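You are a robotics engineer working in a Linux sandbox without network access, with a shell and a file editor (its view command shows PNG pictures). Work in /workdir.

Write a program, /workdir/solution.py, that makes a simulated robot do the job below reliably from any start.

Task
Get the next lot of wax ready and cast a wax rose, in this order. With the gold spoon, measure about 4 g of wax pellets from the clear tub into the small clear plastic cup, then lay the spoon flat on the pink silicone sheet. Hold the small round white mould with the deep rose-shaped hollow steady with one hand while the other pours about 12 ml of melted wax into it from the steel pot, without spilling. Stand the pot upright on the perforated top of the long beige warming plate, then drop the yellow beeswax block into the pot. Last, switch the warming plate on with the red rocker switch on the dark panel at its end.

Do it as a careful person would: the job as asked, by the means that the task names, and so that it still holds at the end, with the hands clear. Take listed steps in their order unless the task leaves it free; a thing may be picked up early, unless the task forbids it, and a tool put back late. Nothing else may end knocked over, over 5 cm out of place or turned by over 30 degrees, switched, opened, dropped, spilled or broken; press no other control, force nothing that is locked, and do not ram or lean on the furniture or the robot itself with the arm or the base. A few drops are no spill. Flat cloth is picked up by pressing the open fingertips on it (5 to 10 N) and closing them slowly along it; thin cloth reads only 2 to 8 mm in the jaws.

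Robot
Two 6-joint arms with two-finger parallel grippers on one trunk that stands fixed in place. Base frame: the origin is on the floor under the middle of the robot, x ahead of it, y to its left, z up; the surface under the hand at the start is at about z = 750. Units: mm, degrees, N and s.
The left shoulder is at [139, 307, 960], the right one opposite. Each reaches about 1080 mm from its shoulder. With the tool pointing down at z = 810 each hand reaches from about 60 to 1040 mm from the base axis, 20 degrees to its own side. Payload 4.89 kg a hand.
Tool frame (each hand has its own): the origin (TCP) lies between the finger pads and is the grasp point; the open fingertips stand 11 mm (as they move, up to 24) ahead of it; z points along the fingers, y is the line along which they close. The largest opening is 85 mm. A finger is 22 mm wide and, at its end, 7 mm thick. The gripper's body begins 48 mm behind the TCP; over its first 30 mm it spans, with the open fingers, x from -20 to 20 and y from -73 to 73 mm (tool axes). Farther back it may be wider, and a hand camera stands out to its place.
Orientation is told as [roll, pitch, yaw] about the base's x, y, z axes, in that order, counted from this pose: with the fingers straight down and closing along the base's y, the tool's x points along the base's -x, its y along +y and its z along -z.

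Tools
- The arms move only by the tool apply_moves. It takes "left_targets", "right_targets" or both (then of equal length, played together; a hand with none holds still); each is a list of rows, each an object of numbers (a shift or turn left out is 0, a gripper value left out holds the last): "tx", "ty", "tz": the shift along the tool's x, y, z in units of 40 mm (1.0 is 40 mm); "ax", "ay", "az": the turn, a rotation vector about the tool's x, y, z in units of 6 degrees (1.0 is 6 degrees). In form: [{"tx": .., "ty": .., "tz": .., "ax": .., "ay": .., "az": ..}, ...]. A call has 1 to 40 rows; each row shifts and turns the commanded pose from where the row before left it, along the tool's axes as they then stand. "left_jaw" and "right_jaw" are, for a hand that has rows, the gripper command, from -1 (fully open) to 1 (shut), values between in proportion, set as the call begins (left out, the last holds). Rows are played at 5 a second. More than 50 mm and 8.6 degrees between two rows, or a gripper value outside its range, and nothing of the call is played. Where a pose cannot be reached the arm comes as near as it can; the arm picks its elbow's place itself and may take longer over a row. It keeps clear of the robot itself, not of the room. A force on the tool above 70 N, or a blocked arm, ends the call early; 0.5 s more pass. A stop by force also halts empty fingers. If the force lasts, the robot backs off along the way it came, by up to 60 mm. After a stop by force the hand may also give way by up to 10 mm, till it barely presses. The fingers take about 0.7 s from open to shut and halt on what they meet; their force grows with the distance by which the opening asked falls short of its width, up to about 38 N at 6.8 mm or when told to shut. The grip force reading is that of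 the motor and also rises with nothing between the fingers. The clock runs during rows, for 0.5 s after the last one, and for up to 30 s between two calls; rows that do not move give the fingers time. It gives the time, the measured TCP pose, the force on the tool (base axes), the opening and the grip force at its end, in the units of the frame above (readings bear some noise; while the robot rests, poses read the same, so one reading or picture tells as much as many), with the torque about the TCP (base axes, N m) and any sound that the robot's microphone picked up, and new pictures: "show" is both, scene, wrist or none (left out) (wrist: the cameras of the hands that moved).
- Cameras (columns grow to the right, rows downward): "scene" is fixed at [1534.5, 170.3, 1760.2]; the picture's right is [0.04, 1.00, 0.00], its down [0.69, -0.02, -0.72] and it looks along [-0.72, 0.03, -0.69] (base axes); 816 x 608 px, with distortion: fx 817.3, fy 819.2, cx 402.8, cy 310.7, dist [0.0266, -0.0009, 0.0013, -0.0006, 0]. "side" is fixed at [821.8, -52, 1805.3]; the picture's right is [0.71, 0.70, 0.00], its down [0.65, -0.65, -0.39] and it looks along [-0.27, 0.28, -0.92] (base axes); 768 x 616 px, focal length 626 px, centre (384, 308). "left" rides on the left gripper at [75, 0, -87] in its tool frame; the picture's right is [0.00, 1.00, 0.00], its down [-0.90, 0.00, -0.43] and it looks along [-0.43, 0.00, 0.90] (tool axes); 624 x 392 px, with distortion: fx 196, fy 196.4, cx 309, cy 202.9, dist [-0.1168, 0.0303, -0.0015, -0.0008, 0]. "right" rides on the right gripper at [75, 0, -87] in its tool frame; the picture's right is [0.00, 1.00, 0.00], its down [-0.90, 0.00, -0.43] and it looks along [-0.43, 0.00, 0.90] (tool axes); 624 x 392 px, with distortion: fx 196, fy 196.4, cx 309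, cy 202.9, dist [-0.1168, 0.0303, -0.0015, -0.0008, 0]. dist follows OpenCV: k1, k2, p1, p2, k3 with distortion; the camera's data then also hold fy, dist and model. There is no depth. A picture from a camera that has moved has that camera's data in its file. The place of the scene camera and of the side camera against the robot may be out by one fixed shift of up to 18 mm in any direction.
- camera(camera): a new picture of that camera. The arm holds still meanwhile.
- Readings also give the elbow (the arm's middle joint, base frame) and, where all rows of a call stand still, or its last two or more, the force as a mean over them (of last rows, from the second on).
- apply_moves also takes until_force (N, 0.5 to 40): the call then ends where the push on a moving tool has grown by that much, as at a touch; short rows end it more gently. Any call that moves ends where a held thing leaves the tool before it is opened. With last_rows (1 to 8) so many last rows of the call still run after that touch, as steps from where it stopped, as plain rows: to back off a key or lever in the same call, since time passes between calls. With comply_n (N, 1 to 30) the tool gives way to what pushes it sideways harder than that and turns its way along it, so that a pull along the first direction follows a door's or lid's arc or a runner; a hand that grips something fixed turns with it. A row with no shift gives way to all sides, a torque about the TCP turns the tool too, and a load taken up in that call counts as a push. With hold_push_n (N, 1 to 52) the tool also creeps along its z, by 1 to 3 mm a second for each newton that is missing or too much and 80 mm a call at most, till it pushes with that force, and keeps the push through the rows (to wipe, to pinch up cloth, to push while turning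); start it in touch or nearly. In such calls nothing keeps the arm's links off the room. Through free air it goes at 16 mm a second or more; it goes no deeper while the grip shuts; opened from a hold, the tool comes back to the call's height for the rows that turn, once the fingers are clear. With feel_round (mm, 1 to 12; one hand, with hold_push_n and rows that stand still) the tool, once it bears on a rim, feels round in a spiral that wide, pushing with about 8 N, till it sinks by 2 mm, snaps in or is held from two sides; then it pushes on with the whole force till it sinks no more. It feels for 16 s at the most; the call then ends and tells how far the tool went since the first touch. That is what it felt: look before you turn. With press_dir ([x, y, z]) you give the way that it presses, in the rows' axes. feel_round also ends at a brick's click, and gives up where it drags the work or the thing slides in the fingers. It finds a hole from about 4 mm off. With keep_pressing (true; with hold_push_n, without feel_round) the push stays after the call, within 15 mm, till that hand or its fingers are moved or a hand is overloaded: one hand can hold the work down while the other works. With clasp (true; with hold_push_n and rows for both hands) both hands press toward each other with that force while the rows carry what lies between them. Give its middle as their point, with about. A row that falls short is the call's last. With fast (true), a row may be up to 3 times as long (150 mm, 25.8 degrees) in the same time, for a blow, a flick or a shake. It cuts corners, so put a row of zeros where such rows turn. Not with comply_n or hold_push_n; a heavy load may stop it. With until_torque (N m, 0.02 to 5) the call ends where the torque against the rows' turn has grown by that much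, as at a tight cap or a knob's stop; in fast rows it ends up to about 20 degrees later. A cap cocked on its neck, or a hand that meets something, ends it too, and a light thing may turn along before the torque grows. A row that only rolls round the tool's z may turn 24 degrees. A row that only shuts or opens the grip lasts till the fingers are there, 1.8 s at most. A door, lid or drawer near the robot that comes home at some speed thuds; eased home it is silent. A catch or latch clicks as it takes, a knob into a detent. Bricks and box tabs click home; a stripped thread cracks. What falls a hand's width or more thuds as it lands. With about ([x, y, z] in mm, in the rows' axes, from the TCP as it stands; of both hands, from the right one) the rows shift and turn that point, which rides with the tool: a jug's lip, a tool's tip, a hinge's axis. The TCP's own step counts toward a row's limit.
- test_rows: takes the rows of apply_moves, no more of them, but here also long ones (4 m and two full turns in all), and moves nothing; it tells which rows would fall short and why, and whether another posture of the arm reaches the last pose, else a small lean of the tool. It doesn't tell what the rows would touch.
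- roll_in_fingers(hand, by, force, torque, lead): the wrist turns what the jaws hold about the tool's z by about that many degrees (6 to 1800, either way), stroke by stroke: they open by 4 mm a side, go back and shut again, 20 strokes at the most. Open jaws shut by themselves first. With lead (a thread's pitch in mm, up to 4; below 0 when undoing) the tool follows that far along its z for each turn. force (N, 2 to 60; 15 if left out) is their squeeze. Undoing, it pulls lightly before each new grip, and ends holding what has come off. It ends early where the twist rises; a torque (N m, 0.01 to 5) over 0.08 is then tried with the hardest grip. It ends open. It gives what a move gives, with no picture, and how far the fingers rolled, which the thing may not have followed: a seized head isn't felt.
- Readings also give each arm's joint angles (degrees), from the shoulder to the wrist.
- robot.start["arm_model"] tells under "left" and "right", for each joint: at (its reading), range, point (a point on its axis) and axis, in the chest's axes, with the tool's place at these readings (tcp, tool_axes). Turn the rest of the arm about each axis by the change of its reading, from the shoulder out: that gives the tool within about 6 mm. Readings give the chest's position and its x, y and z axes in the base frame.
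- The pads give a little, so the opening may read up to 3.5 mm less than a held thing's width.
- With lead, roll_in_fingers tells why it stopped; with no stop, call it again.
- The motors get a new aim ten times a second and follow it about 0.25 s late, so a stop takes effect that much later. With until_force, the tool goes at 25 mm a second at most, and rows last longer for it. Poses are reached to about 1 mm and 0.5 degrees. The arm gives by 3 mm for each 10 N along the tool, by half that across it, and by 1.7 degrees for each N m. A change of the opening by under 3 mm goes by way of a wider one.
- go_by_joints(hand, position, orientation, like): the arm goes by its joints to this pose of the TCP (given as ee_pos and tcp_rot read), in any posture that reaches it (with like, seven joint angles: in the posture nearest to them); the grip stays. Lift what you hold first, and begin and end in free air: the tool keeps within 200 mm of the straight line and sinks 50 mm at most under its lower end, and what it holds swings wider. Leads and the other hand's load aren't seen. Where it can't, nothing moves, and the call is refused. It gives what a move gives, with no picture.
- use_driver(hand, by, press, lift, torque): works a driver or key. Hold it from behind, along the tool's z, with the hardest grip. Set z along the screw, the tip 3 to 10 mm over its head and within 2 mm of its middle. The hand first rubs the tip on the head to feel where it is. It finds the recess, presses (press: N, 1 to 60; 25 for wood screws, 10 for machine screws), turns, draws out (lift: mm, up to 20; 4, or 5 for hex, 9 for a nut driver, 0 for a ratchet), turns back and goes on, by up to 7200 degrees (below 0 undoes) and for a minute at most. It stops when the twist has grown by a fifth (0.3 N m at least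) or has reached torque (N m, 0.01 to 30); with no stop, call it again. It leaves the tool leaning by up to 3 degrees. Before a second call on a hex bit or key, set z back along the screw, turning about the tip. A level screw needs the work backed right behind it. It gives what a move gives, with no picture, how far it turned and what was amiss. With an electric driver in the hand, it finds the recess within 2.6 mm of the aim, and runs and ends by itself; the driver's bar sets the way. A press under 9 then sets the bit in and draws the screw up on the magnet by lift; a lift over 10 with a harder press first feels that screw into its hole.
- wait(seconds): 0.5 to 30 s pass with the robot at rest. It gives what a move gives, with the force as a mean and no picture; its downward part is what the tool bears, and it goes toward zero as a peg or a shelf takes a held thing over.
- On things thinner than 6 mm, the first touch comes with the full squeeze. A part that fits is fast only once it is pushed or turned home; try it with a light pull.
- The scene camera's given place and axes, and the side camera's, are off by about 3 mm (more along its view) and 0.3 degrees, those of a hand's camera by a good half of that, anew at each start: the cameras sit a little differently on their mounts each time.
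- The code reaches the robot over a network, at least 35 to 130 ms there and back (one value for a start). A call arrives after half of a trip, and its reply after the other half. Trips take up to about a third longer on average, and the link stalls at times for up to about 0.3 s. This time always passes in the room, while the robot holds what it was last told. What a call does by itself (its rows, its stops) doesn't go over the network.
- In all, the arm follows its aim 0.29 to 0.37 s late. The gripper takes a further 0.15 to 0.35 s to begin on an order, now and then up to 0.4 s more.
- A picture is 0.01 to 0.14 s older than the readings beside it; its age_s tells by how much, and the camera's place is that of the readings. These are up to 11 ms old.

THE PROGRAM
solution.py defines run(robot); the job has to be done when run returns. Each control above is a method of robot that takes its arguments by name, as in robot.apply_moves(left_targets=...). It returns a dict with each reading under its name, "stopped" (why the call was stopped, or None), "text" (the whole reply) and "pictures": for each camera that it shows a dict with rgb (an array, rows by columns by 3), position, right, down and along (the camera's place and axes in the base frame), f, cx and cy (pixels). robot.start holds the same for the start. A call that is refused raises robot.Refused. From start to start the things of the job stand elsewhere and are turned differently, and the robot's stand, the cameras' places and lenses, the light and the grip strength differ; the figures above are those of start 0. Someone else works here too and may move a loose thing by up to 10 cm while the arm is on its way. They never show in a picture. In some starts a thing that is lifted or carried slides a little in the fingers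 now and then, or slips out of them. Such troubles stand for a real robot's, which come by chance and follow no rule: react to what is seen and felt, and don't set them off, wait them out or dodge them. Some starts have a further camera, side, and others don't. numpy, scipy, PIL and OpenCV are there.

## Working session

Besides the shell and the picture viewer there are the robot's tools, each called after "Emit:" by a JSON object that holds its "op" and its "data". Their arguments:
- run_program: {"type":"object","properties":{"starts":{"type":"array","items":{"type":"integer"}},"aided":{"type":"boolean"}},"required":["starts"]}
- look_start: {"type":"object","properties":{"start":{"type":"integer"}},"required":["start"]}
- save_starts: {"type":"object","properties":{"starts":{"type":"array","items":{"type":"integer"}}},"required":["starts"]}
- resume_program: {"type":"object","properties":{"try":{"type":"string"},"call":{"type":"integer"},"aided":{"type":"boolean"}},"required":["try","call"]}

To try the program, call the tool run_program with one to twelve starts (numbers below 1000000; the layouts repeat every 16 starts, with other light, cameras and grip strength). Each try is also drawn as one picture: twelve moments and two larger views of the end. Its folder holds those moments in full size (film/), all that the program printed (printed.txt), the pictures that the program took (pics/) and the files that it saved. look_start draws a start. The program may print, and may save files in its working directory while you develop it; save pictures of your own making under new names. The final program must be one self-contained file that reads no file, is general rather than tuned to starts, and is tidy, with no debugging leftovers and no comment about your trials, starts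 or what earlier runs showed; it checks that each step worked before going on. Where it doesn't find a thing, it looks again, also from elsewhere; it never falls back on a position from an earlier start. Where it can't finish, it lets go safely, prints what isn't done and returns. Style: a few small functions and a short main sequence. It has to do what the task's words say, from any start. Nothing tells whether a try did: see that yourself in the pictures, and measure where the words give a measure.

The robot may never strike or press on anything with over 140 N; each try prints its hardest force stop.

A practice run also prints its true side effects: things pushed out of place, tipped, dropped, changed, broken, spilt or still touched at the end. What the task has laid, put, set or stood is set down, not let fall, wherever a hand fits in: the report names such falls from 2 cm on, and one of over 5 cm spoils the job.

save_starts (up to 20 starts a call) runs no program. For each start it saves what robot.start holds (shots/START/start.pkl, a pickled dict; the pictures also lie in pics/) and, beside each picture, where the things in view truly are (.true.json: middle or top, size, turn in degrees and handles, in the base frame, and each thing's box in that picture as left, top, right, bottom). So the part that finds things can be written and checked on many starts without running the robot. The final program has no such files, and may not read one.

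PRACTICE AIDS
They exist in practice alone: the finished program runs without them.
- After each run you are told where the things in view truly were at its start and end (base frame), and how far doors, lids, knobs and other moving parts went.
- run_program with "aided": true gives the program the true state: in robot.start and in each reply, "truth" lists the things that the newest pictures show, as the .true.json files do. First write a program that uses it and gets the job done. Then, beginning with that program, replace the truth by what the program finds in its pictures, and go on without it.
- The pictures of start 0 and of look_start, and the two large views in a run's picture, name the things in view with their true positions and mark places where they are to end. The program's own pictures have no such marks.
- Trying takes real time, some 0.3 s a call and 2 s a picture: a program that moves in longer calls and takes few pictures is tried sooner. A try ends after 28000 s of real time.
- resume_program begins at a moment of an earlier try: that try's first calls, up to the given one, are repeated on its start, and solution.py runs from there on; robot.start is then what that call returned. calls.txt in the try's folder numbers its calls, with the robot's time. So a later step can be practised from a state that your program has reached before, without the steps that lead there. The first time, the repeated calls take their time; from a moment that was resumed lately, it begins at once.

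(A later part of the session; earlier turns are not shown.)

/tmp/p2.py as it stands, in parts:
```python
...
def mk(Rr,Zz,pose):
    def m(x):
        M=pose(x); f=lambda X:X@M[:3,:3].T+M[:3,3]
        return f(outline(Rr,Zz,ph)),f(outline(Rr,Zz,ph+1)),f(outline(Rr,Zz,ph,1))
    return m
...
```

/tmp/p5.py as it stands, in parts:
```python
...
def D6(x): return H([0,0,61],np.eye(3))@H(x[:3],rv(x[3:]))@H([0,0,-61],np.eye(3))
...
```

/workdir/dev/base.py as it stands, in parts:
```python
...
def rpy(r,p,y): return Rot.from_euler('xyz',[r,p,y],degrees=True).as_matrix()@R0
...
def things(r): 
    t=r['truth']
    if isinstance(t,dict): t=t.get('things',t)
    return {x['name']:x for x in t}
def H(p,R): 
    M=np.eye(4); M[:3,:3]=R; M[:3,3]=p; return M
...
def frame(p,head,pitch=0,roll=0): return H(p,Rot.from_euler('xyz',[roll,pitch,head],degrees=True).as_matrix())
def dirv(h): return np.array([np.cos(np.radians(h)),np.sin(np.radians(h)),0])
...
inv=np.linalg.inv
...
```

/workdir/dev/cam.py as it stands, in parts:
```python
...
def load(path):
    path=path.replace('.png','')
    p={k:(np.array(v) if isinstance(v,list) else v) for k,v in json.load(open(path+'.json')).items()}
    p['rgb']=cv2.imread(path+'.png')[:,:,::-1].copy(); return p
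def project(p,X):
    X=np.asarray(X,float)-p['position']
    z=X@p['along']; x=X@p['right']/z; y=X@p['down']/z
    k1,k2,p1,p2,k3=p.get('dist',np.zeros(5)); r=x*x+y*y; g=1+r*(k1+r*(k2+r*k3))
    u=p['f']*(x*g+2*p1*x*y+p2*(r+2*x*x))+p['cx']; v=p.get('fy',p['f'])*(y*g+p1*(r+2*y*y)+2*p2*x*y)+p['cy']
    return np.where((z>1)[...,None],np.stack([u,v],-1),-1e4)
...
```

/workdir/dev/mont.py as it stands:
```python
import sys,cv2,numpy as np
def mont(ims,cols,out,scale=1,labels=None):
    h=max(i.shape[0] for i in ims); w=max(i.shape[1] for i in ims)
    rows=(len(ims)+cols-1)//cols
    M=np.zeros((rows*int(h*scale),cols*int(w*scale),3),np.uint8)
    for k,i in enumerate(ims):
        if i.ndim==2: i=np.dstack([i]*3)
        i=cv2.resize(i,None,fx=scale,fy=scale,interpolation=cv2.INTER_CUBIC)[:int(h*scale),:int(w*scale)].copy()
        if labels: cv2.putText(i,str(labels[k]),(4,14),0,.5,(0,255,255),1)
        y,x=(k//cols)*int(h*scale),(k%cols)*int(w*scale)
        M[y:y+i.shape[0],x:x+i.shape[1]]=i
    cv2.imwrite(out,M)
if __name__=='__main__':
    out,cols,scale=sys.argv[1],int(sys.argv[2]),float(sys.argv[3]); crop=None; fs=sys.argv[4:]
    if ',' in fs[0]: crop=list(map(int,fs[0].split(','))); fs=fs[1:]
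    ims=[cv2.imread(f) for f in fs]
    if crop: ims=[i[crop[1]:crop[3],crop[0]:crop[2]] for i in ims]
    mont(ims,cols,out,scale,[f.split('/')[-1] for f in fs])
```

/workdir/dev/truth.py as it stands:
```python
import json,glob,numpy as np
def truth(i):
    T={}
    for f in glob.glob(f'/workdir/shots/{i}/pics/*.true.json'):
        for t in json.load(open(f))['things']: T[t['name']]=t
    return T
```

```bash
cd /workdir; cat > /tmp/p6.py <<'EOF'
exec(open('/tmp/p5.py').read().split('for s,sp')[0])
for s,sp in zip([36,52,68,84,100,116],[3,18,15,25,41,50]):
    S=pickle.load(open(f'runs/009_start{s}/shots.pkl','rb')); S=[x for x in S if x[0]=='right']
    Tl=lambda k:H(np.array(S[k][2]['right_ee_pos']),rpy(*S[k][2]['right_tcp_rot']))
    t=things(S[1][2])['steel melting pot']; c=np.array(t['centre'])-41*dirv(t['yaw']); G=inv(Tl(1))@frame([c[0],c[1],750],t['yaw'])
    t=things(S[4][2])['steel melting pot']; print(s,sp,t['tilt'],t['yaw'],t['foot_top_z'],end=' | ')
    for dd in (0,4,8,12):
        P=Tl(4)@G@frame([0,0,0],0,-dd); print(dd,np.degrees([np.arccos(P[2,2]),np.arctan2(P[1,0],P[0,0])]).round(1),end=' ')
    print()
ims=[]
for s in [4,20,36,52,68,84,100,116]:
    S=pickle.load(open(f'runs/009_start{s}/shots.pkl','rb'))
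    p={a:np.array(b) for a,b in S[1][1].items()}
    t=things(S[1][2])['steel melting pot']; c=np.array(t['centre'])-41*dirv(t['yaw'])
    x,q,d,g=fit([p],mk(Rr,Zz,lambda x:frame([x[0],x[1],750+x[3]],x[2])),[c[0],c[1],t['yaw'],0])
    ph_=np.radians(np.arange(90,270,.125)+x[2]); z=np.arange(26,2,-.2)[:,None]; r=46+z*.24
    X=np.stack([x[0]+r*np.cos(ph_),x[1]+r*np.sin(ph_),750+x[3]+z+0*ph_],-1)
    m=project(p,X).astype(np.float32); im=cv2.remap(p['rgb'],m[...,0],m[...,1],cv2.INTER_CUBIC)[:,:,::-1]; ims.append(cv2.convertScaleAbs(im,alpha=110/np.median(im)))
mont(ims,1,'/tmp/a.png',1)
EOF
python /tmp/p6.py
```

```text
36 3 52 -45.0 [772.0, 935.0] | 0 [ 52.4 -52.3] 4 [ 52.1 -49.1] 8 [ 51.9 -46. ] 12 [ 52.  -42.8] 
52 18 54 -45.0 [769.0, 936.0] | 0 [ 54.2 -48.1] 4 [ 54.1 -44.9] 8 [ 54.3 -41.6] 12 [ 54.6 -38.4] 
68 15 55 -44.0 [771.0, 937.0] | 0 [ 56.  -50.7] 4 [ 55.8 -47.4] 8 [ 55.8 -44.1] 12 [ 55.9 -40.7] 
84 25 57 -45.0 [773.0, 939.0] | 0 [ 58.2 -52.6] 4 [ 57.9 -49.2] 8 [ 57.8 -45.8] 12 [ 57.9 -42.4] 
100 41 61 -42.0 [764.0, 941.0] | 0 [ 61.1 -45.1] 4 [ 61.2 -41.6] 8 [ 61.4 -38.1] 12 [ 61.8 -34.5] 
116 50 66 -43.0 [769.0, 940.0] | 0 [ 66.  -47.9] 4 [ 66.  -44.3] 8 [ 66.1 -40.6] 12 [ 66.3 -36.9] 
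```

View /tmp/a.png

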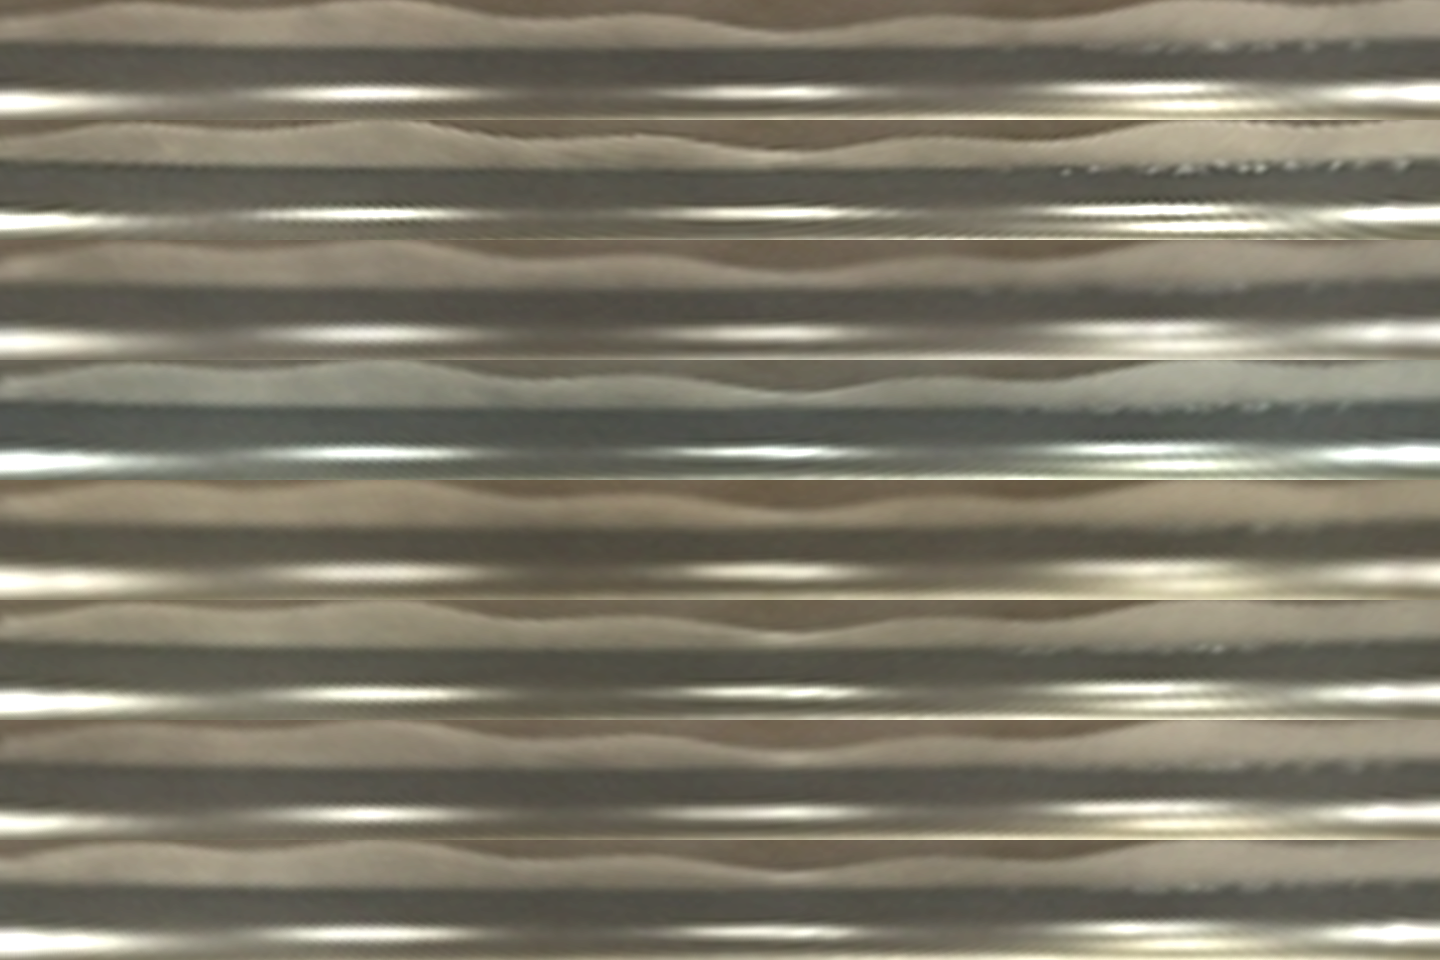

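```bash
cd /workdir; cat > /tmp/p7.py <<'EOF'
exec(open('/tmp/p5.py').read().split('for s,sp')[0])
ims=[]
for s,sp in zip([36,52,68,84,100,116,4],[3,18,15,25,41,50,0]):
    S=pickle.load(open(f'runs/009_start{s}/shots.pkl','rb')); S=[x for x in S if x[0]=='right']
    for k in (1,-1):
        p={a:np.array(b) for a,b in S[k][1].items()}; r=S[k][2]; Tl=H(np.array(r['right_ee_pos']),rpy(*r['right_tcp_rot']))
        if k==1:
            t=things(r)['steel melting pot']; c=np.array(t['centre'])-41*dirv(t['yaw']); G=inv(Tl)@frame([c[0],c[1],750],t['yaw'])
        best=None
        for dd in ([0] if k==1 else [0,4,8]):
            piv=H([68,0,60],np.eye(3)); P0=Tl@G@piv@frame([0,0,0],0,-dd)@inv(piv)
            x,q,d,g=fit([p],mk(Rr,Zz,lambda x:P0@D6(x)),np.zeros(6),prior=[3]*6)
            if best is None or q>best[0]: best=q,P0@D6(x)
        q,P=best; G=inv(Tl)@P
        ph_=np.radians(np.arange(0,360,.4)); z=np.arange(26,2,-.2)[:,None]; r=46+z*.24
        X=np.stack([r*np.cos(ph_),r*np.sin(ph_),z+0*ph_],-1)@P[:3,:3].T+P[:3,3]
        m=project(p,X).astype(np.float32); im=cv2.remap(p['rgb'],m[...,0],m[...,1],cv2.INTER_CUBIC)[:,:,::-1]; ims.append(cv2.convertScaleAbs(im,alpha=110/np.median(im)))
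        cv2.putText(ims[-1],f'{s} {sp} q{q:.2f}',(3,14),0,.5,(0,255,255))
mont(ims,2,'/tmp/a.png',1)
EOF
python /tmp/p7.py
```

```text
(no output)
```

View /tmp/a.png

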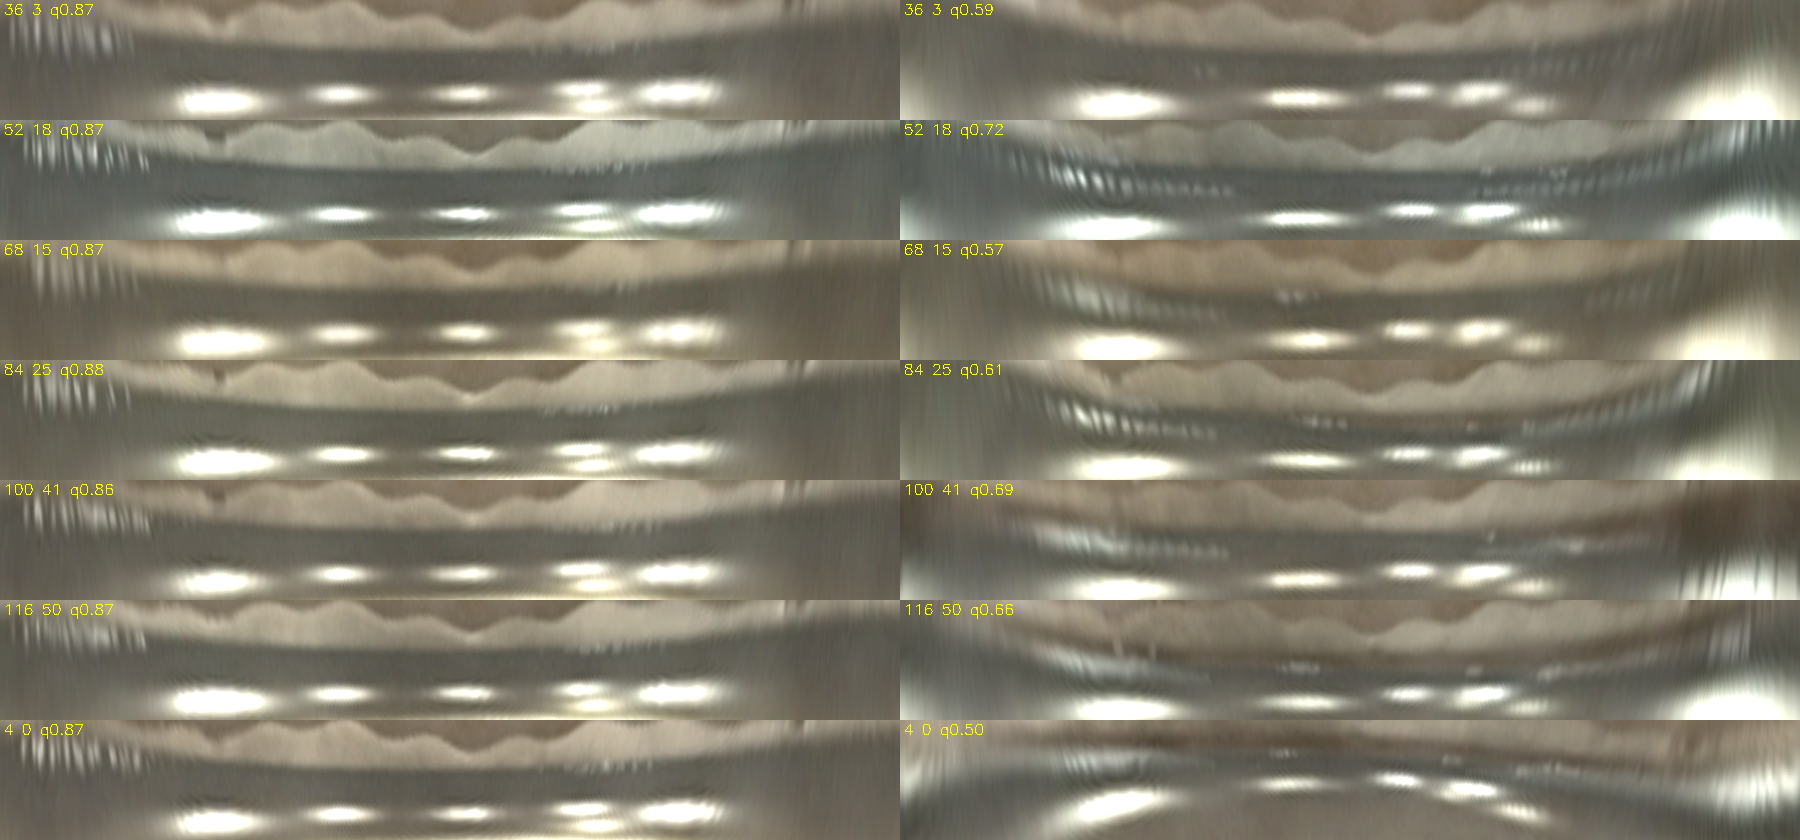

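```bash
cd /workdir; cat > /tmp/p8.py <<'EOF'
import sys; sys.path.insert(0,'dev')
from cam import *; from mont import mont
import glob
F=sorted(glob.glob('runs/009_start4/pics/*_left.png'))[2:]
I=[cv2.GaussianBlur(cv2.imread(f).astype(np.float32),(0,0),.7) for f in F]
ims=[];lab=[]
for k in [6,7,8,9,10,11,12,13,14,19]:
    ref=I[5] if k<19 else I[0]
    d=np.log(I[k]+5)-np.log(ref+5); d=d[185:305,250:370]
    ims.append(np.clip(128+d*300,0,255).astype(np.uint8)); lab.append(44+k)
for k in [6,7,8,9,10,11,12,13,14,19]:
    ref=I[5] if k<19 else I[0]
    d=np.log(I[k]+5)-np.log(ref+5); d=d[185:305,250:370]; d=cv2.GaussianBlur(d-d.mean(2,keepdims=True),(0,0),1)
    ims.append(np.clip(128+d*1500,0,255).astype(np.uint8)); lab.append(44+k)
mont(ims,5,'/tmp/a.png',3,lab)
EOF
python /tmp/p8.py
```

```text
(no output)
```

View /tmp/a.png

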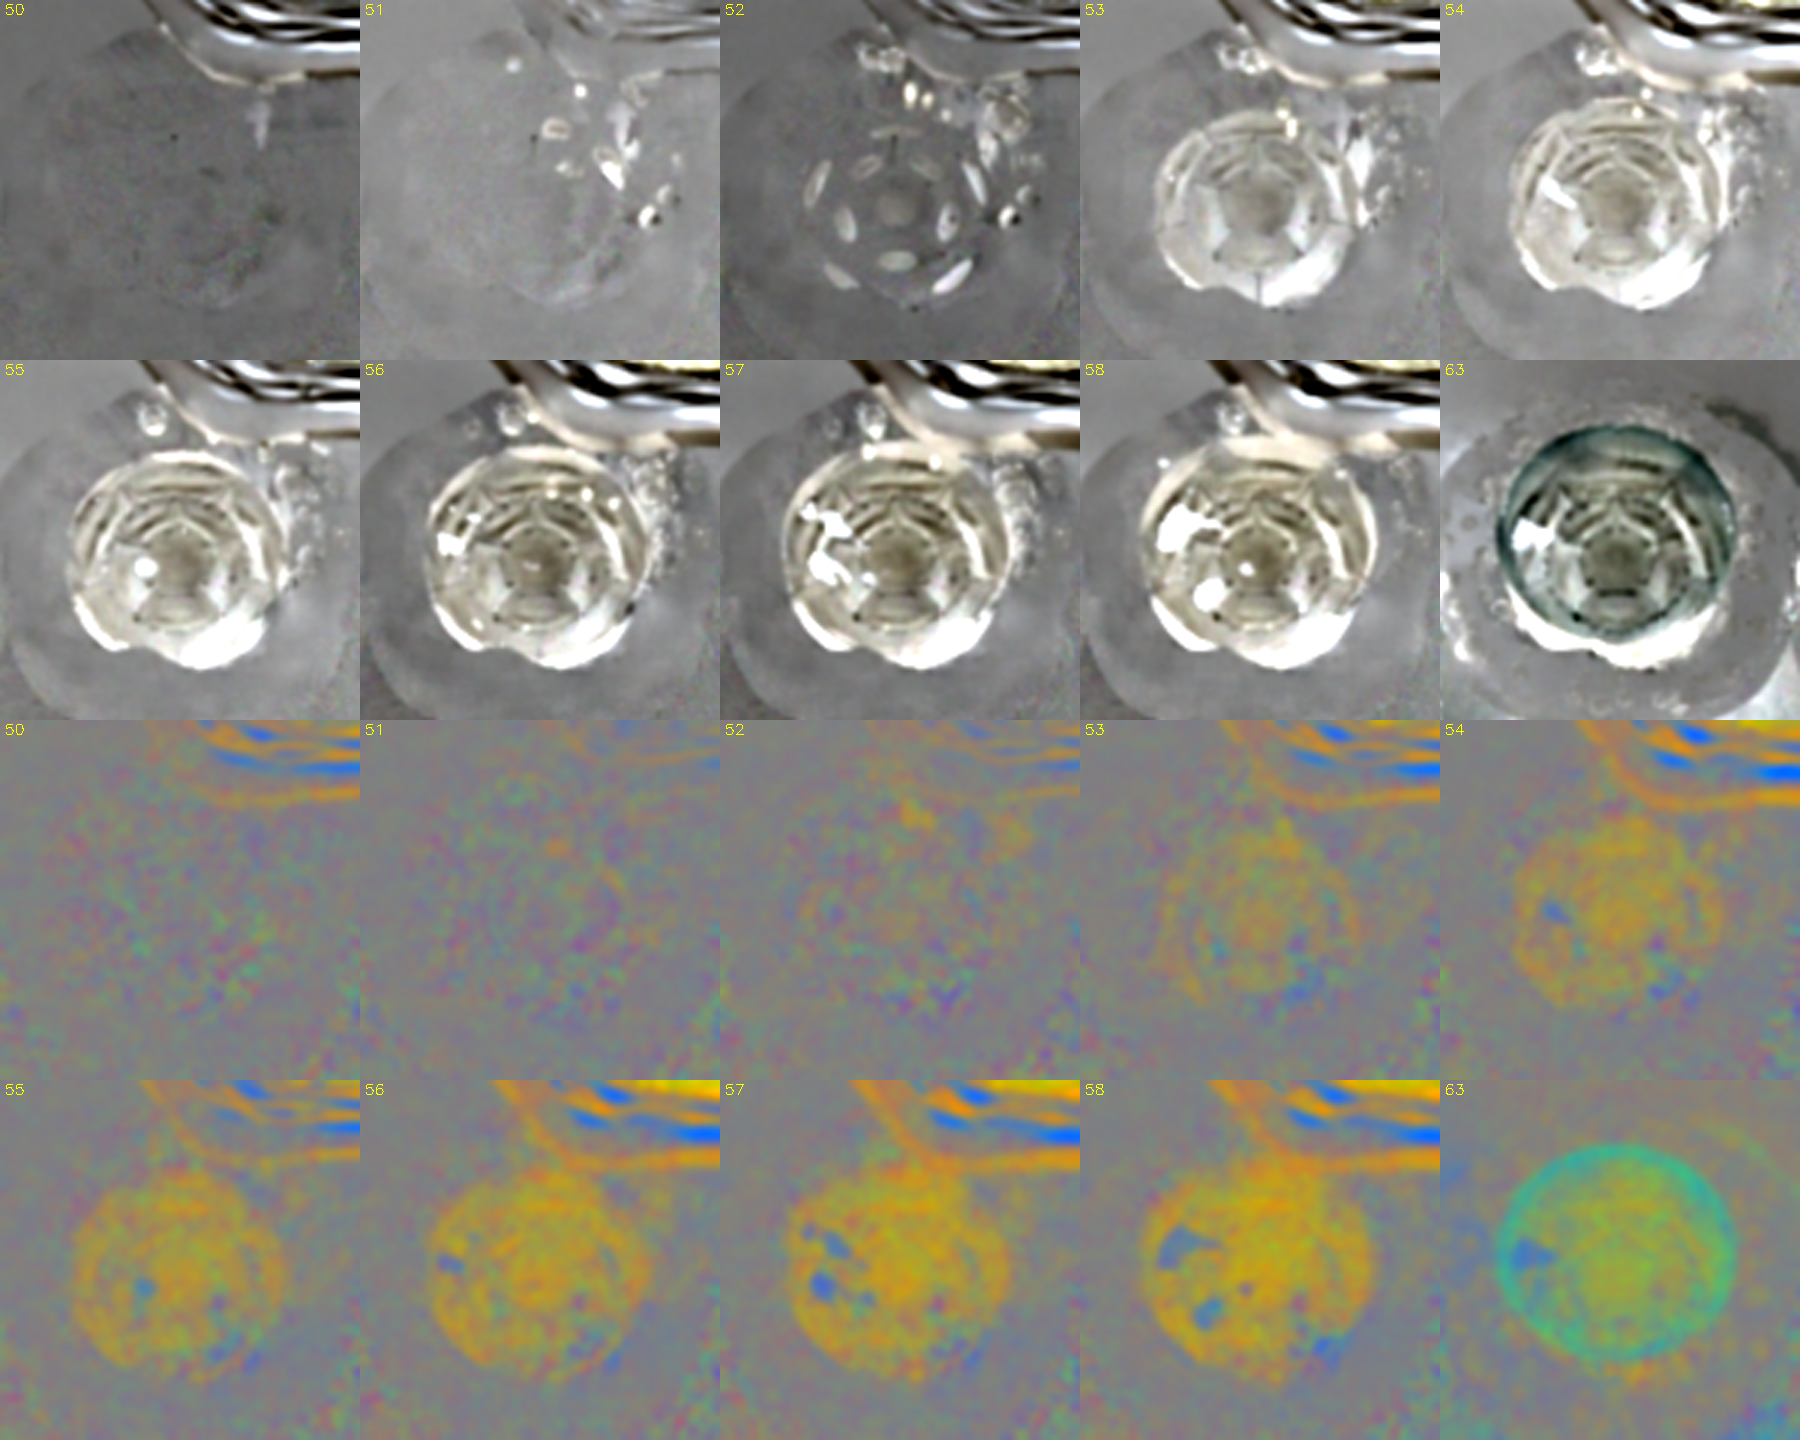

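```bash
cd /workdir; for s in 132 148 164 180; do ls runs/009_start$s/pics/*_left.png | xargs -n1 basename | tr '\n' ' '; echo; done; python dev/mont.py /tmp/a.png 2 1.5 $(for s in 132 148 164 180; do ls runs/009_start$s/pics/*_left.png | tail -1; done); cat > /tmp/q1.py <<'EOF'
import sys; sys.path.insert(0,'dev')
from cam import *; from mont import mont
import glob
ims=[]
for s in (132,148,164,180):
    F=sorted(glob.glob(f'runs/009_start{s}/pics/*_left.png'))[3:-1]
    row=[F[0]]+F[2::3]
    ims+=[cv2.imread(f)[0:100,265:355] for f in row]+[np.zeros((100,90,3),np.uint8)]*(7-len(row))
mont(ims,7,'/tmp/b.png',3)
EOF
python /tmp/q1.py
```

```text
000_left.png 002_left.png 006_left.png 008_left.png 009_left.png 014_left.png 018_left.png 020_left.png 024_left.png 028_left.png 029_left.png 034_left.png 038_left.png 039_left.png 
000_left.png 002_left.png 006_left.png 008_left.png 009_left.png 014_left.png 018_left.png 019_left.png 024_left.png 028_left.png 030_left.png 034_left.png 038_left.png 039_left.png 044_left.png 048_left.png 050_left.png 
000_left.png 002_left.png 006_left.png 008_left.png 009_left.png 014_left.png 018_left.png 019_left.png 024_left.png 028_left.png 029_left.png 034_left.png 038_left.png 039_left.png 044_left.png 048_left.png 049_left.png 054_left.png 058_left.png 059_left.png 
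000_left.png 002_left.png 006_left.png 008_left.png 009_left.png 014_left.png 018_left.png 019_left.png 024_left.png 028_left.png 029_left.png 034_left.png 038_left.png 039_left.png 044_left.png 048_left.png 049_left.png 054_left.png 058_left.png 059_left.png 063_left.png 068_left.png 069_left.png 
```

View /tmp/a.png

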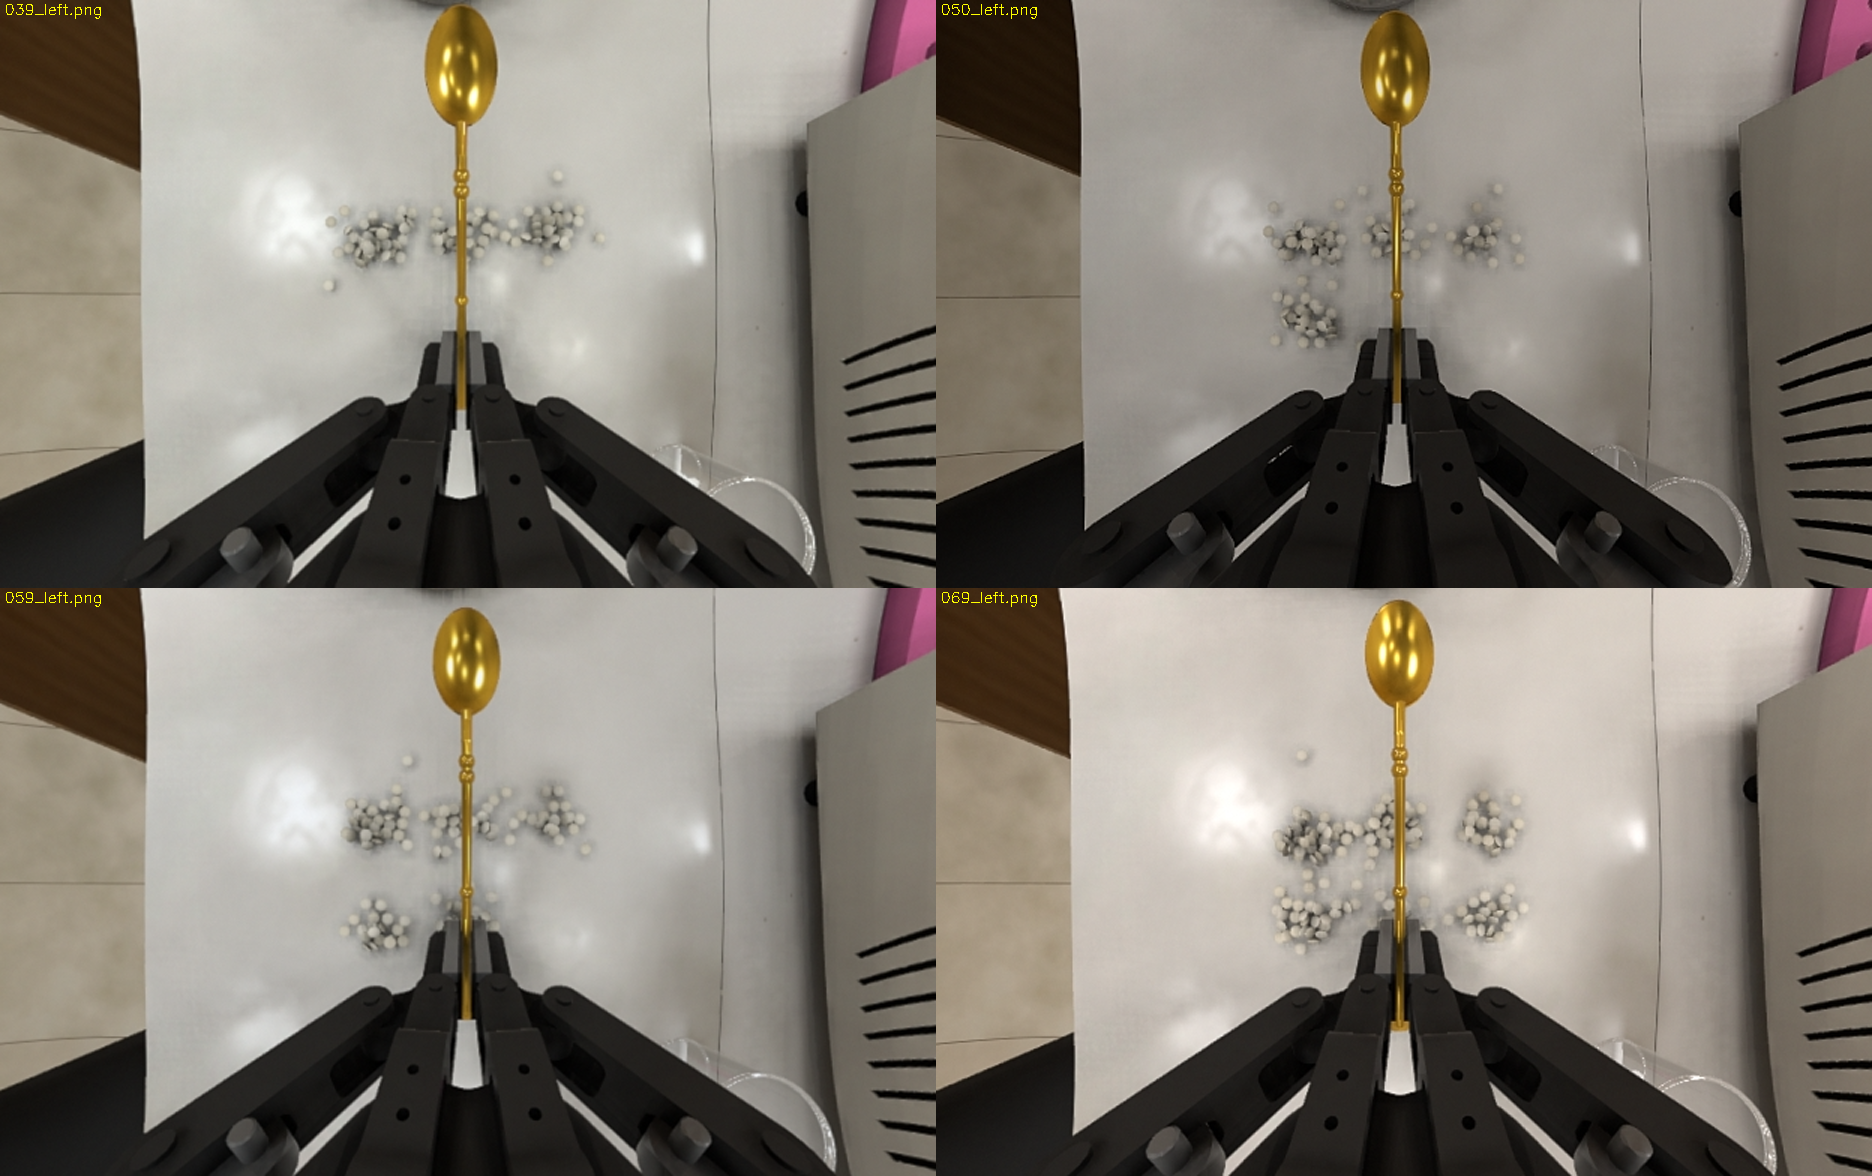

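View /tmp/b.png

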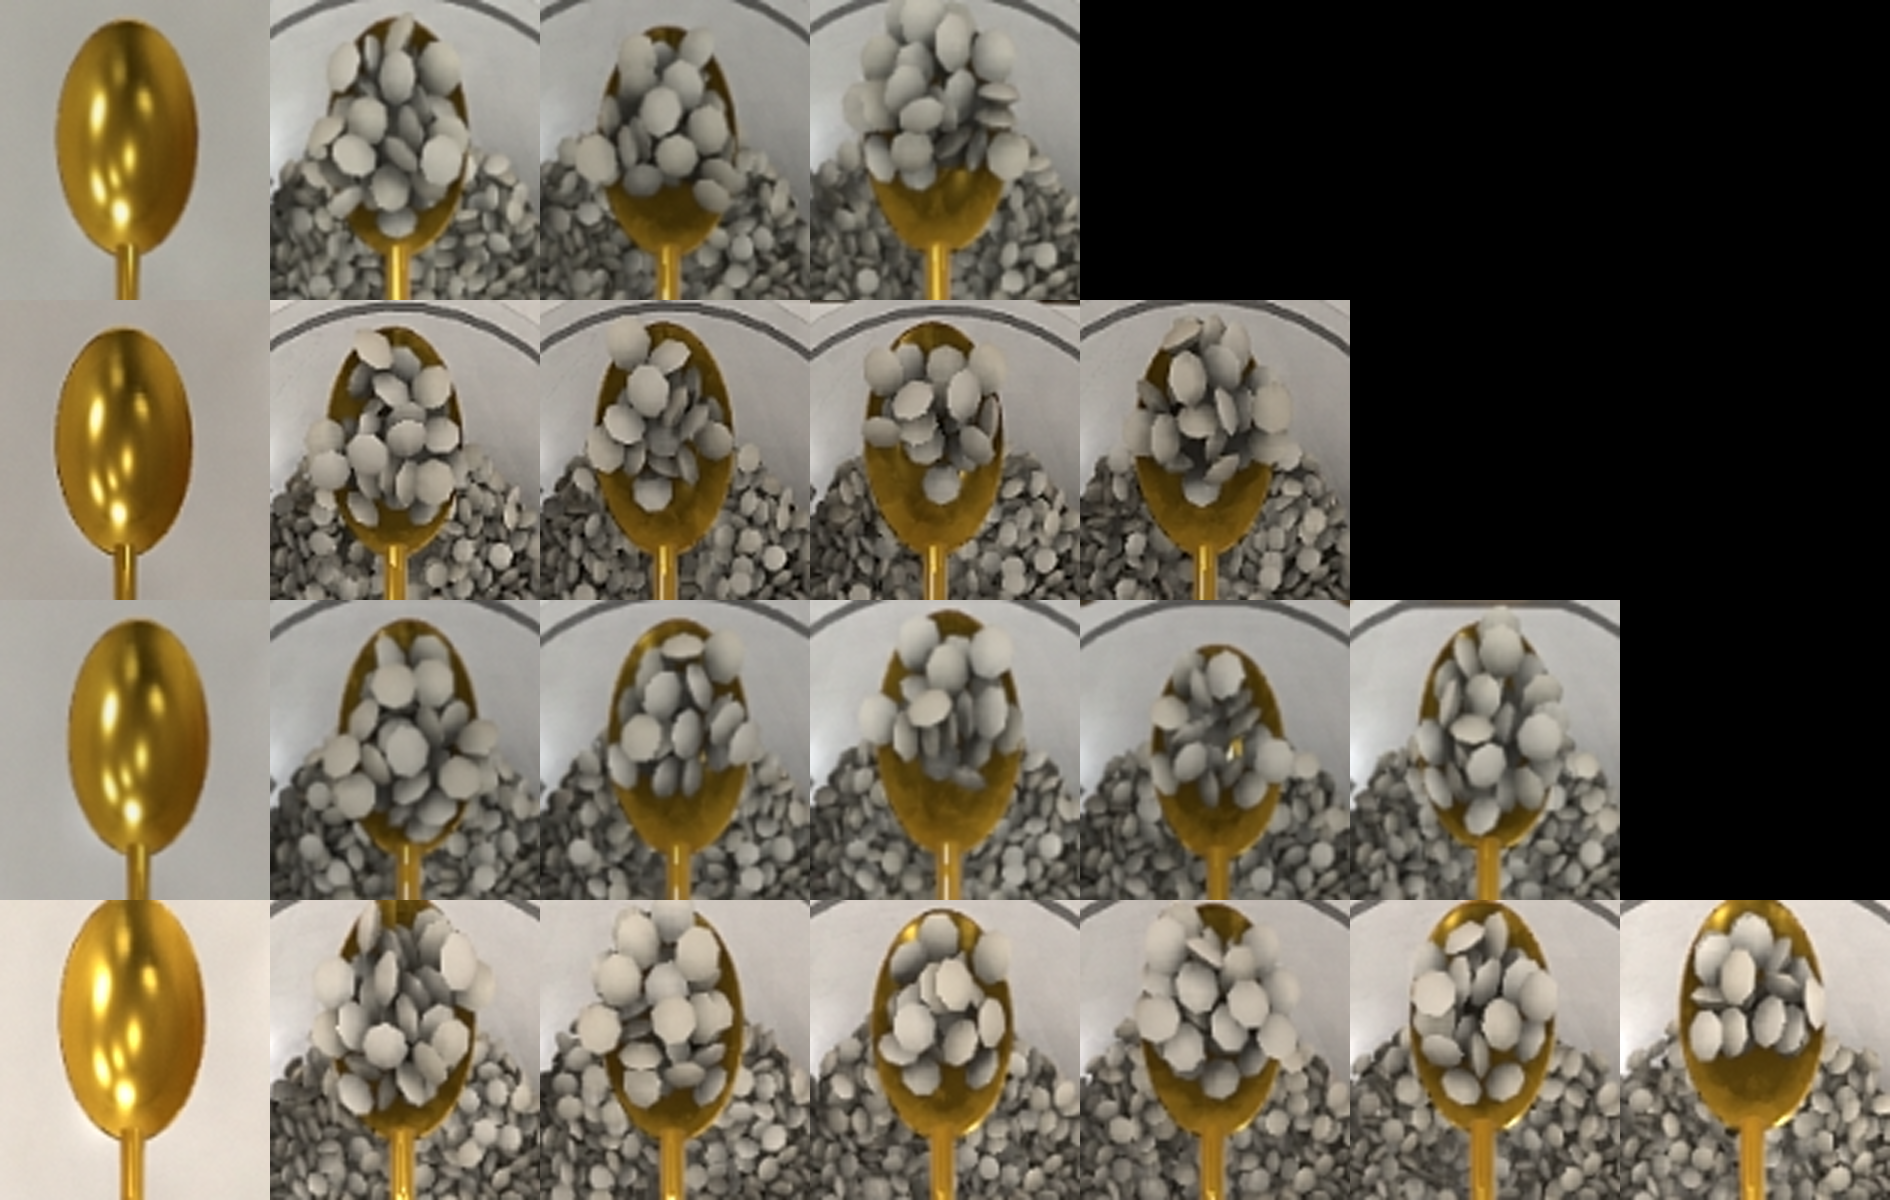

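```bash
cd /workdir; cat > /tmp/l.py <<'EOF'
import sys; sys.path.insert(0,'dev')
from truth import truth
import numpy as np
for i in range(16):
    T=truth(i); o=[]
    for k,n in [('pl','warming plate top'),('sp','gold wax spoon'),('tub','tub of wax pellets'),('cup','small weighing cup'),('blk','yellow beeswax block'),('pot','steel melting pot'),('m','white rose mould')]:
        t=T.get(n); c=t.get('centre',t.get('top')); o.append('%s %d,%d'%(k,c[0],c[1])+(' @%d'%t['yaw'] if k in('sp','pot','pl') else ''))
    print(i,' | '.join(o))
EOF
python /tmp/l.py; python dev/mont.py /tmp/a.png 3 .8 $(for i in 0 1 2 6 9 14; do ls shots/$i/pics/000_scene.png; done)
```

```text
0 pl 777,247 @-90 | sp 354,311 @86 | tub 455,546 | cup 530,136 | blk 490,302 | pot 500,-90 @-90 | m 623,-62
1 pl 777,247 @-90 | sp 407,460 @149 | tub 585,543 | cup 380,225 | blk 489,193 | pot 470,-83 @-90 | m 627,-298
2 pl 727,247 @-90 | sp 467,523 @16 | tub 468,388 | cup 353,162 | blk 308,317 | pot 379,-126 @98 | m 579,-167
3 pl 777,297 @-90 | sp 386,268 @47 | tub 433,557 | cup 585,162 | blk 379,80 | pot 553,-52 @-96 | m 450,-280
4 pl 776,248 @-90 | sp 386,240 @-160 | tub 502,519 | cup 633,211 | blk 363,147 | pot 561,-44 @-97 | m 429,-312
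5 pl 777,247 @-90 | sp 548,517 @42 | tub 557,308 | cup 508,184 | blk 366,108 | pot 500,-90 @-90 | m 364,-251
6 pl 777,297 @-90 | sp 349,208 @91 | tub 533,591 | cup 623,143 | blk 509,221 | pot 505,-38 @-180 | m 614,-264
7 pl 777,297 @-90 | sp 498,470 @167 | tub 587,590 | cup 616,173 | blk 354,169 | pot 459,41 @178 | m 418,-266
8 pl 827,247 @-90 | sp 456,447 @164 | tub 668,461 | cup 500,334 | blk 602,217 | pot 550,-90 @-90 | m 582,-318
9 pl 826,248 @-90 | sp 657,250 @-50 | tub 634,517 | cup 652,121 | blk 438,245 | pot 601,-236 @111 | m 407,-284
10 pl 727,247 @-90 | sp 490,263 @144 | tub 467,514 | cup 598,424 | blk 326,-108 | pot 519,25 @94 | m 434,-336
11 pl 777,297 @-90 | sp 498,595 @143 | tub 580,327 | cup 577,156 | blk 496,215 | pot 449,-9 @163 | m 458,-205
12 pl 777,247 @-90 | sp 444,347 @-67 | tub 524,500 | cup 607,274 | blk 356,132 | pot 495,-47 @-21 | m 474,-329
13 pl 776,248 @-90 | sp 447,321 @54 | tub 525,483 | cup 576,141 | blk 459,193 | pot 505,-79 @-19 | m 514,-343
14 pl 827,247 @-90 | sp 447,224 @164 | tub 473,437 | cup 652,90 | blk 451,90 | pot 479,-221 @-80 | m 673,-76
15 pl 776,248 @-90 | sp 574,418 @-15 | tub 564,263 | cup 565,129 | blk 349,138 | pot 450,-79 @-36 | m 521,-325
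```

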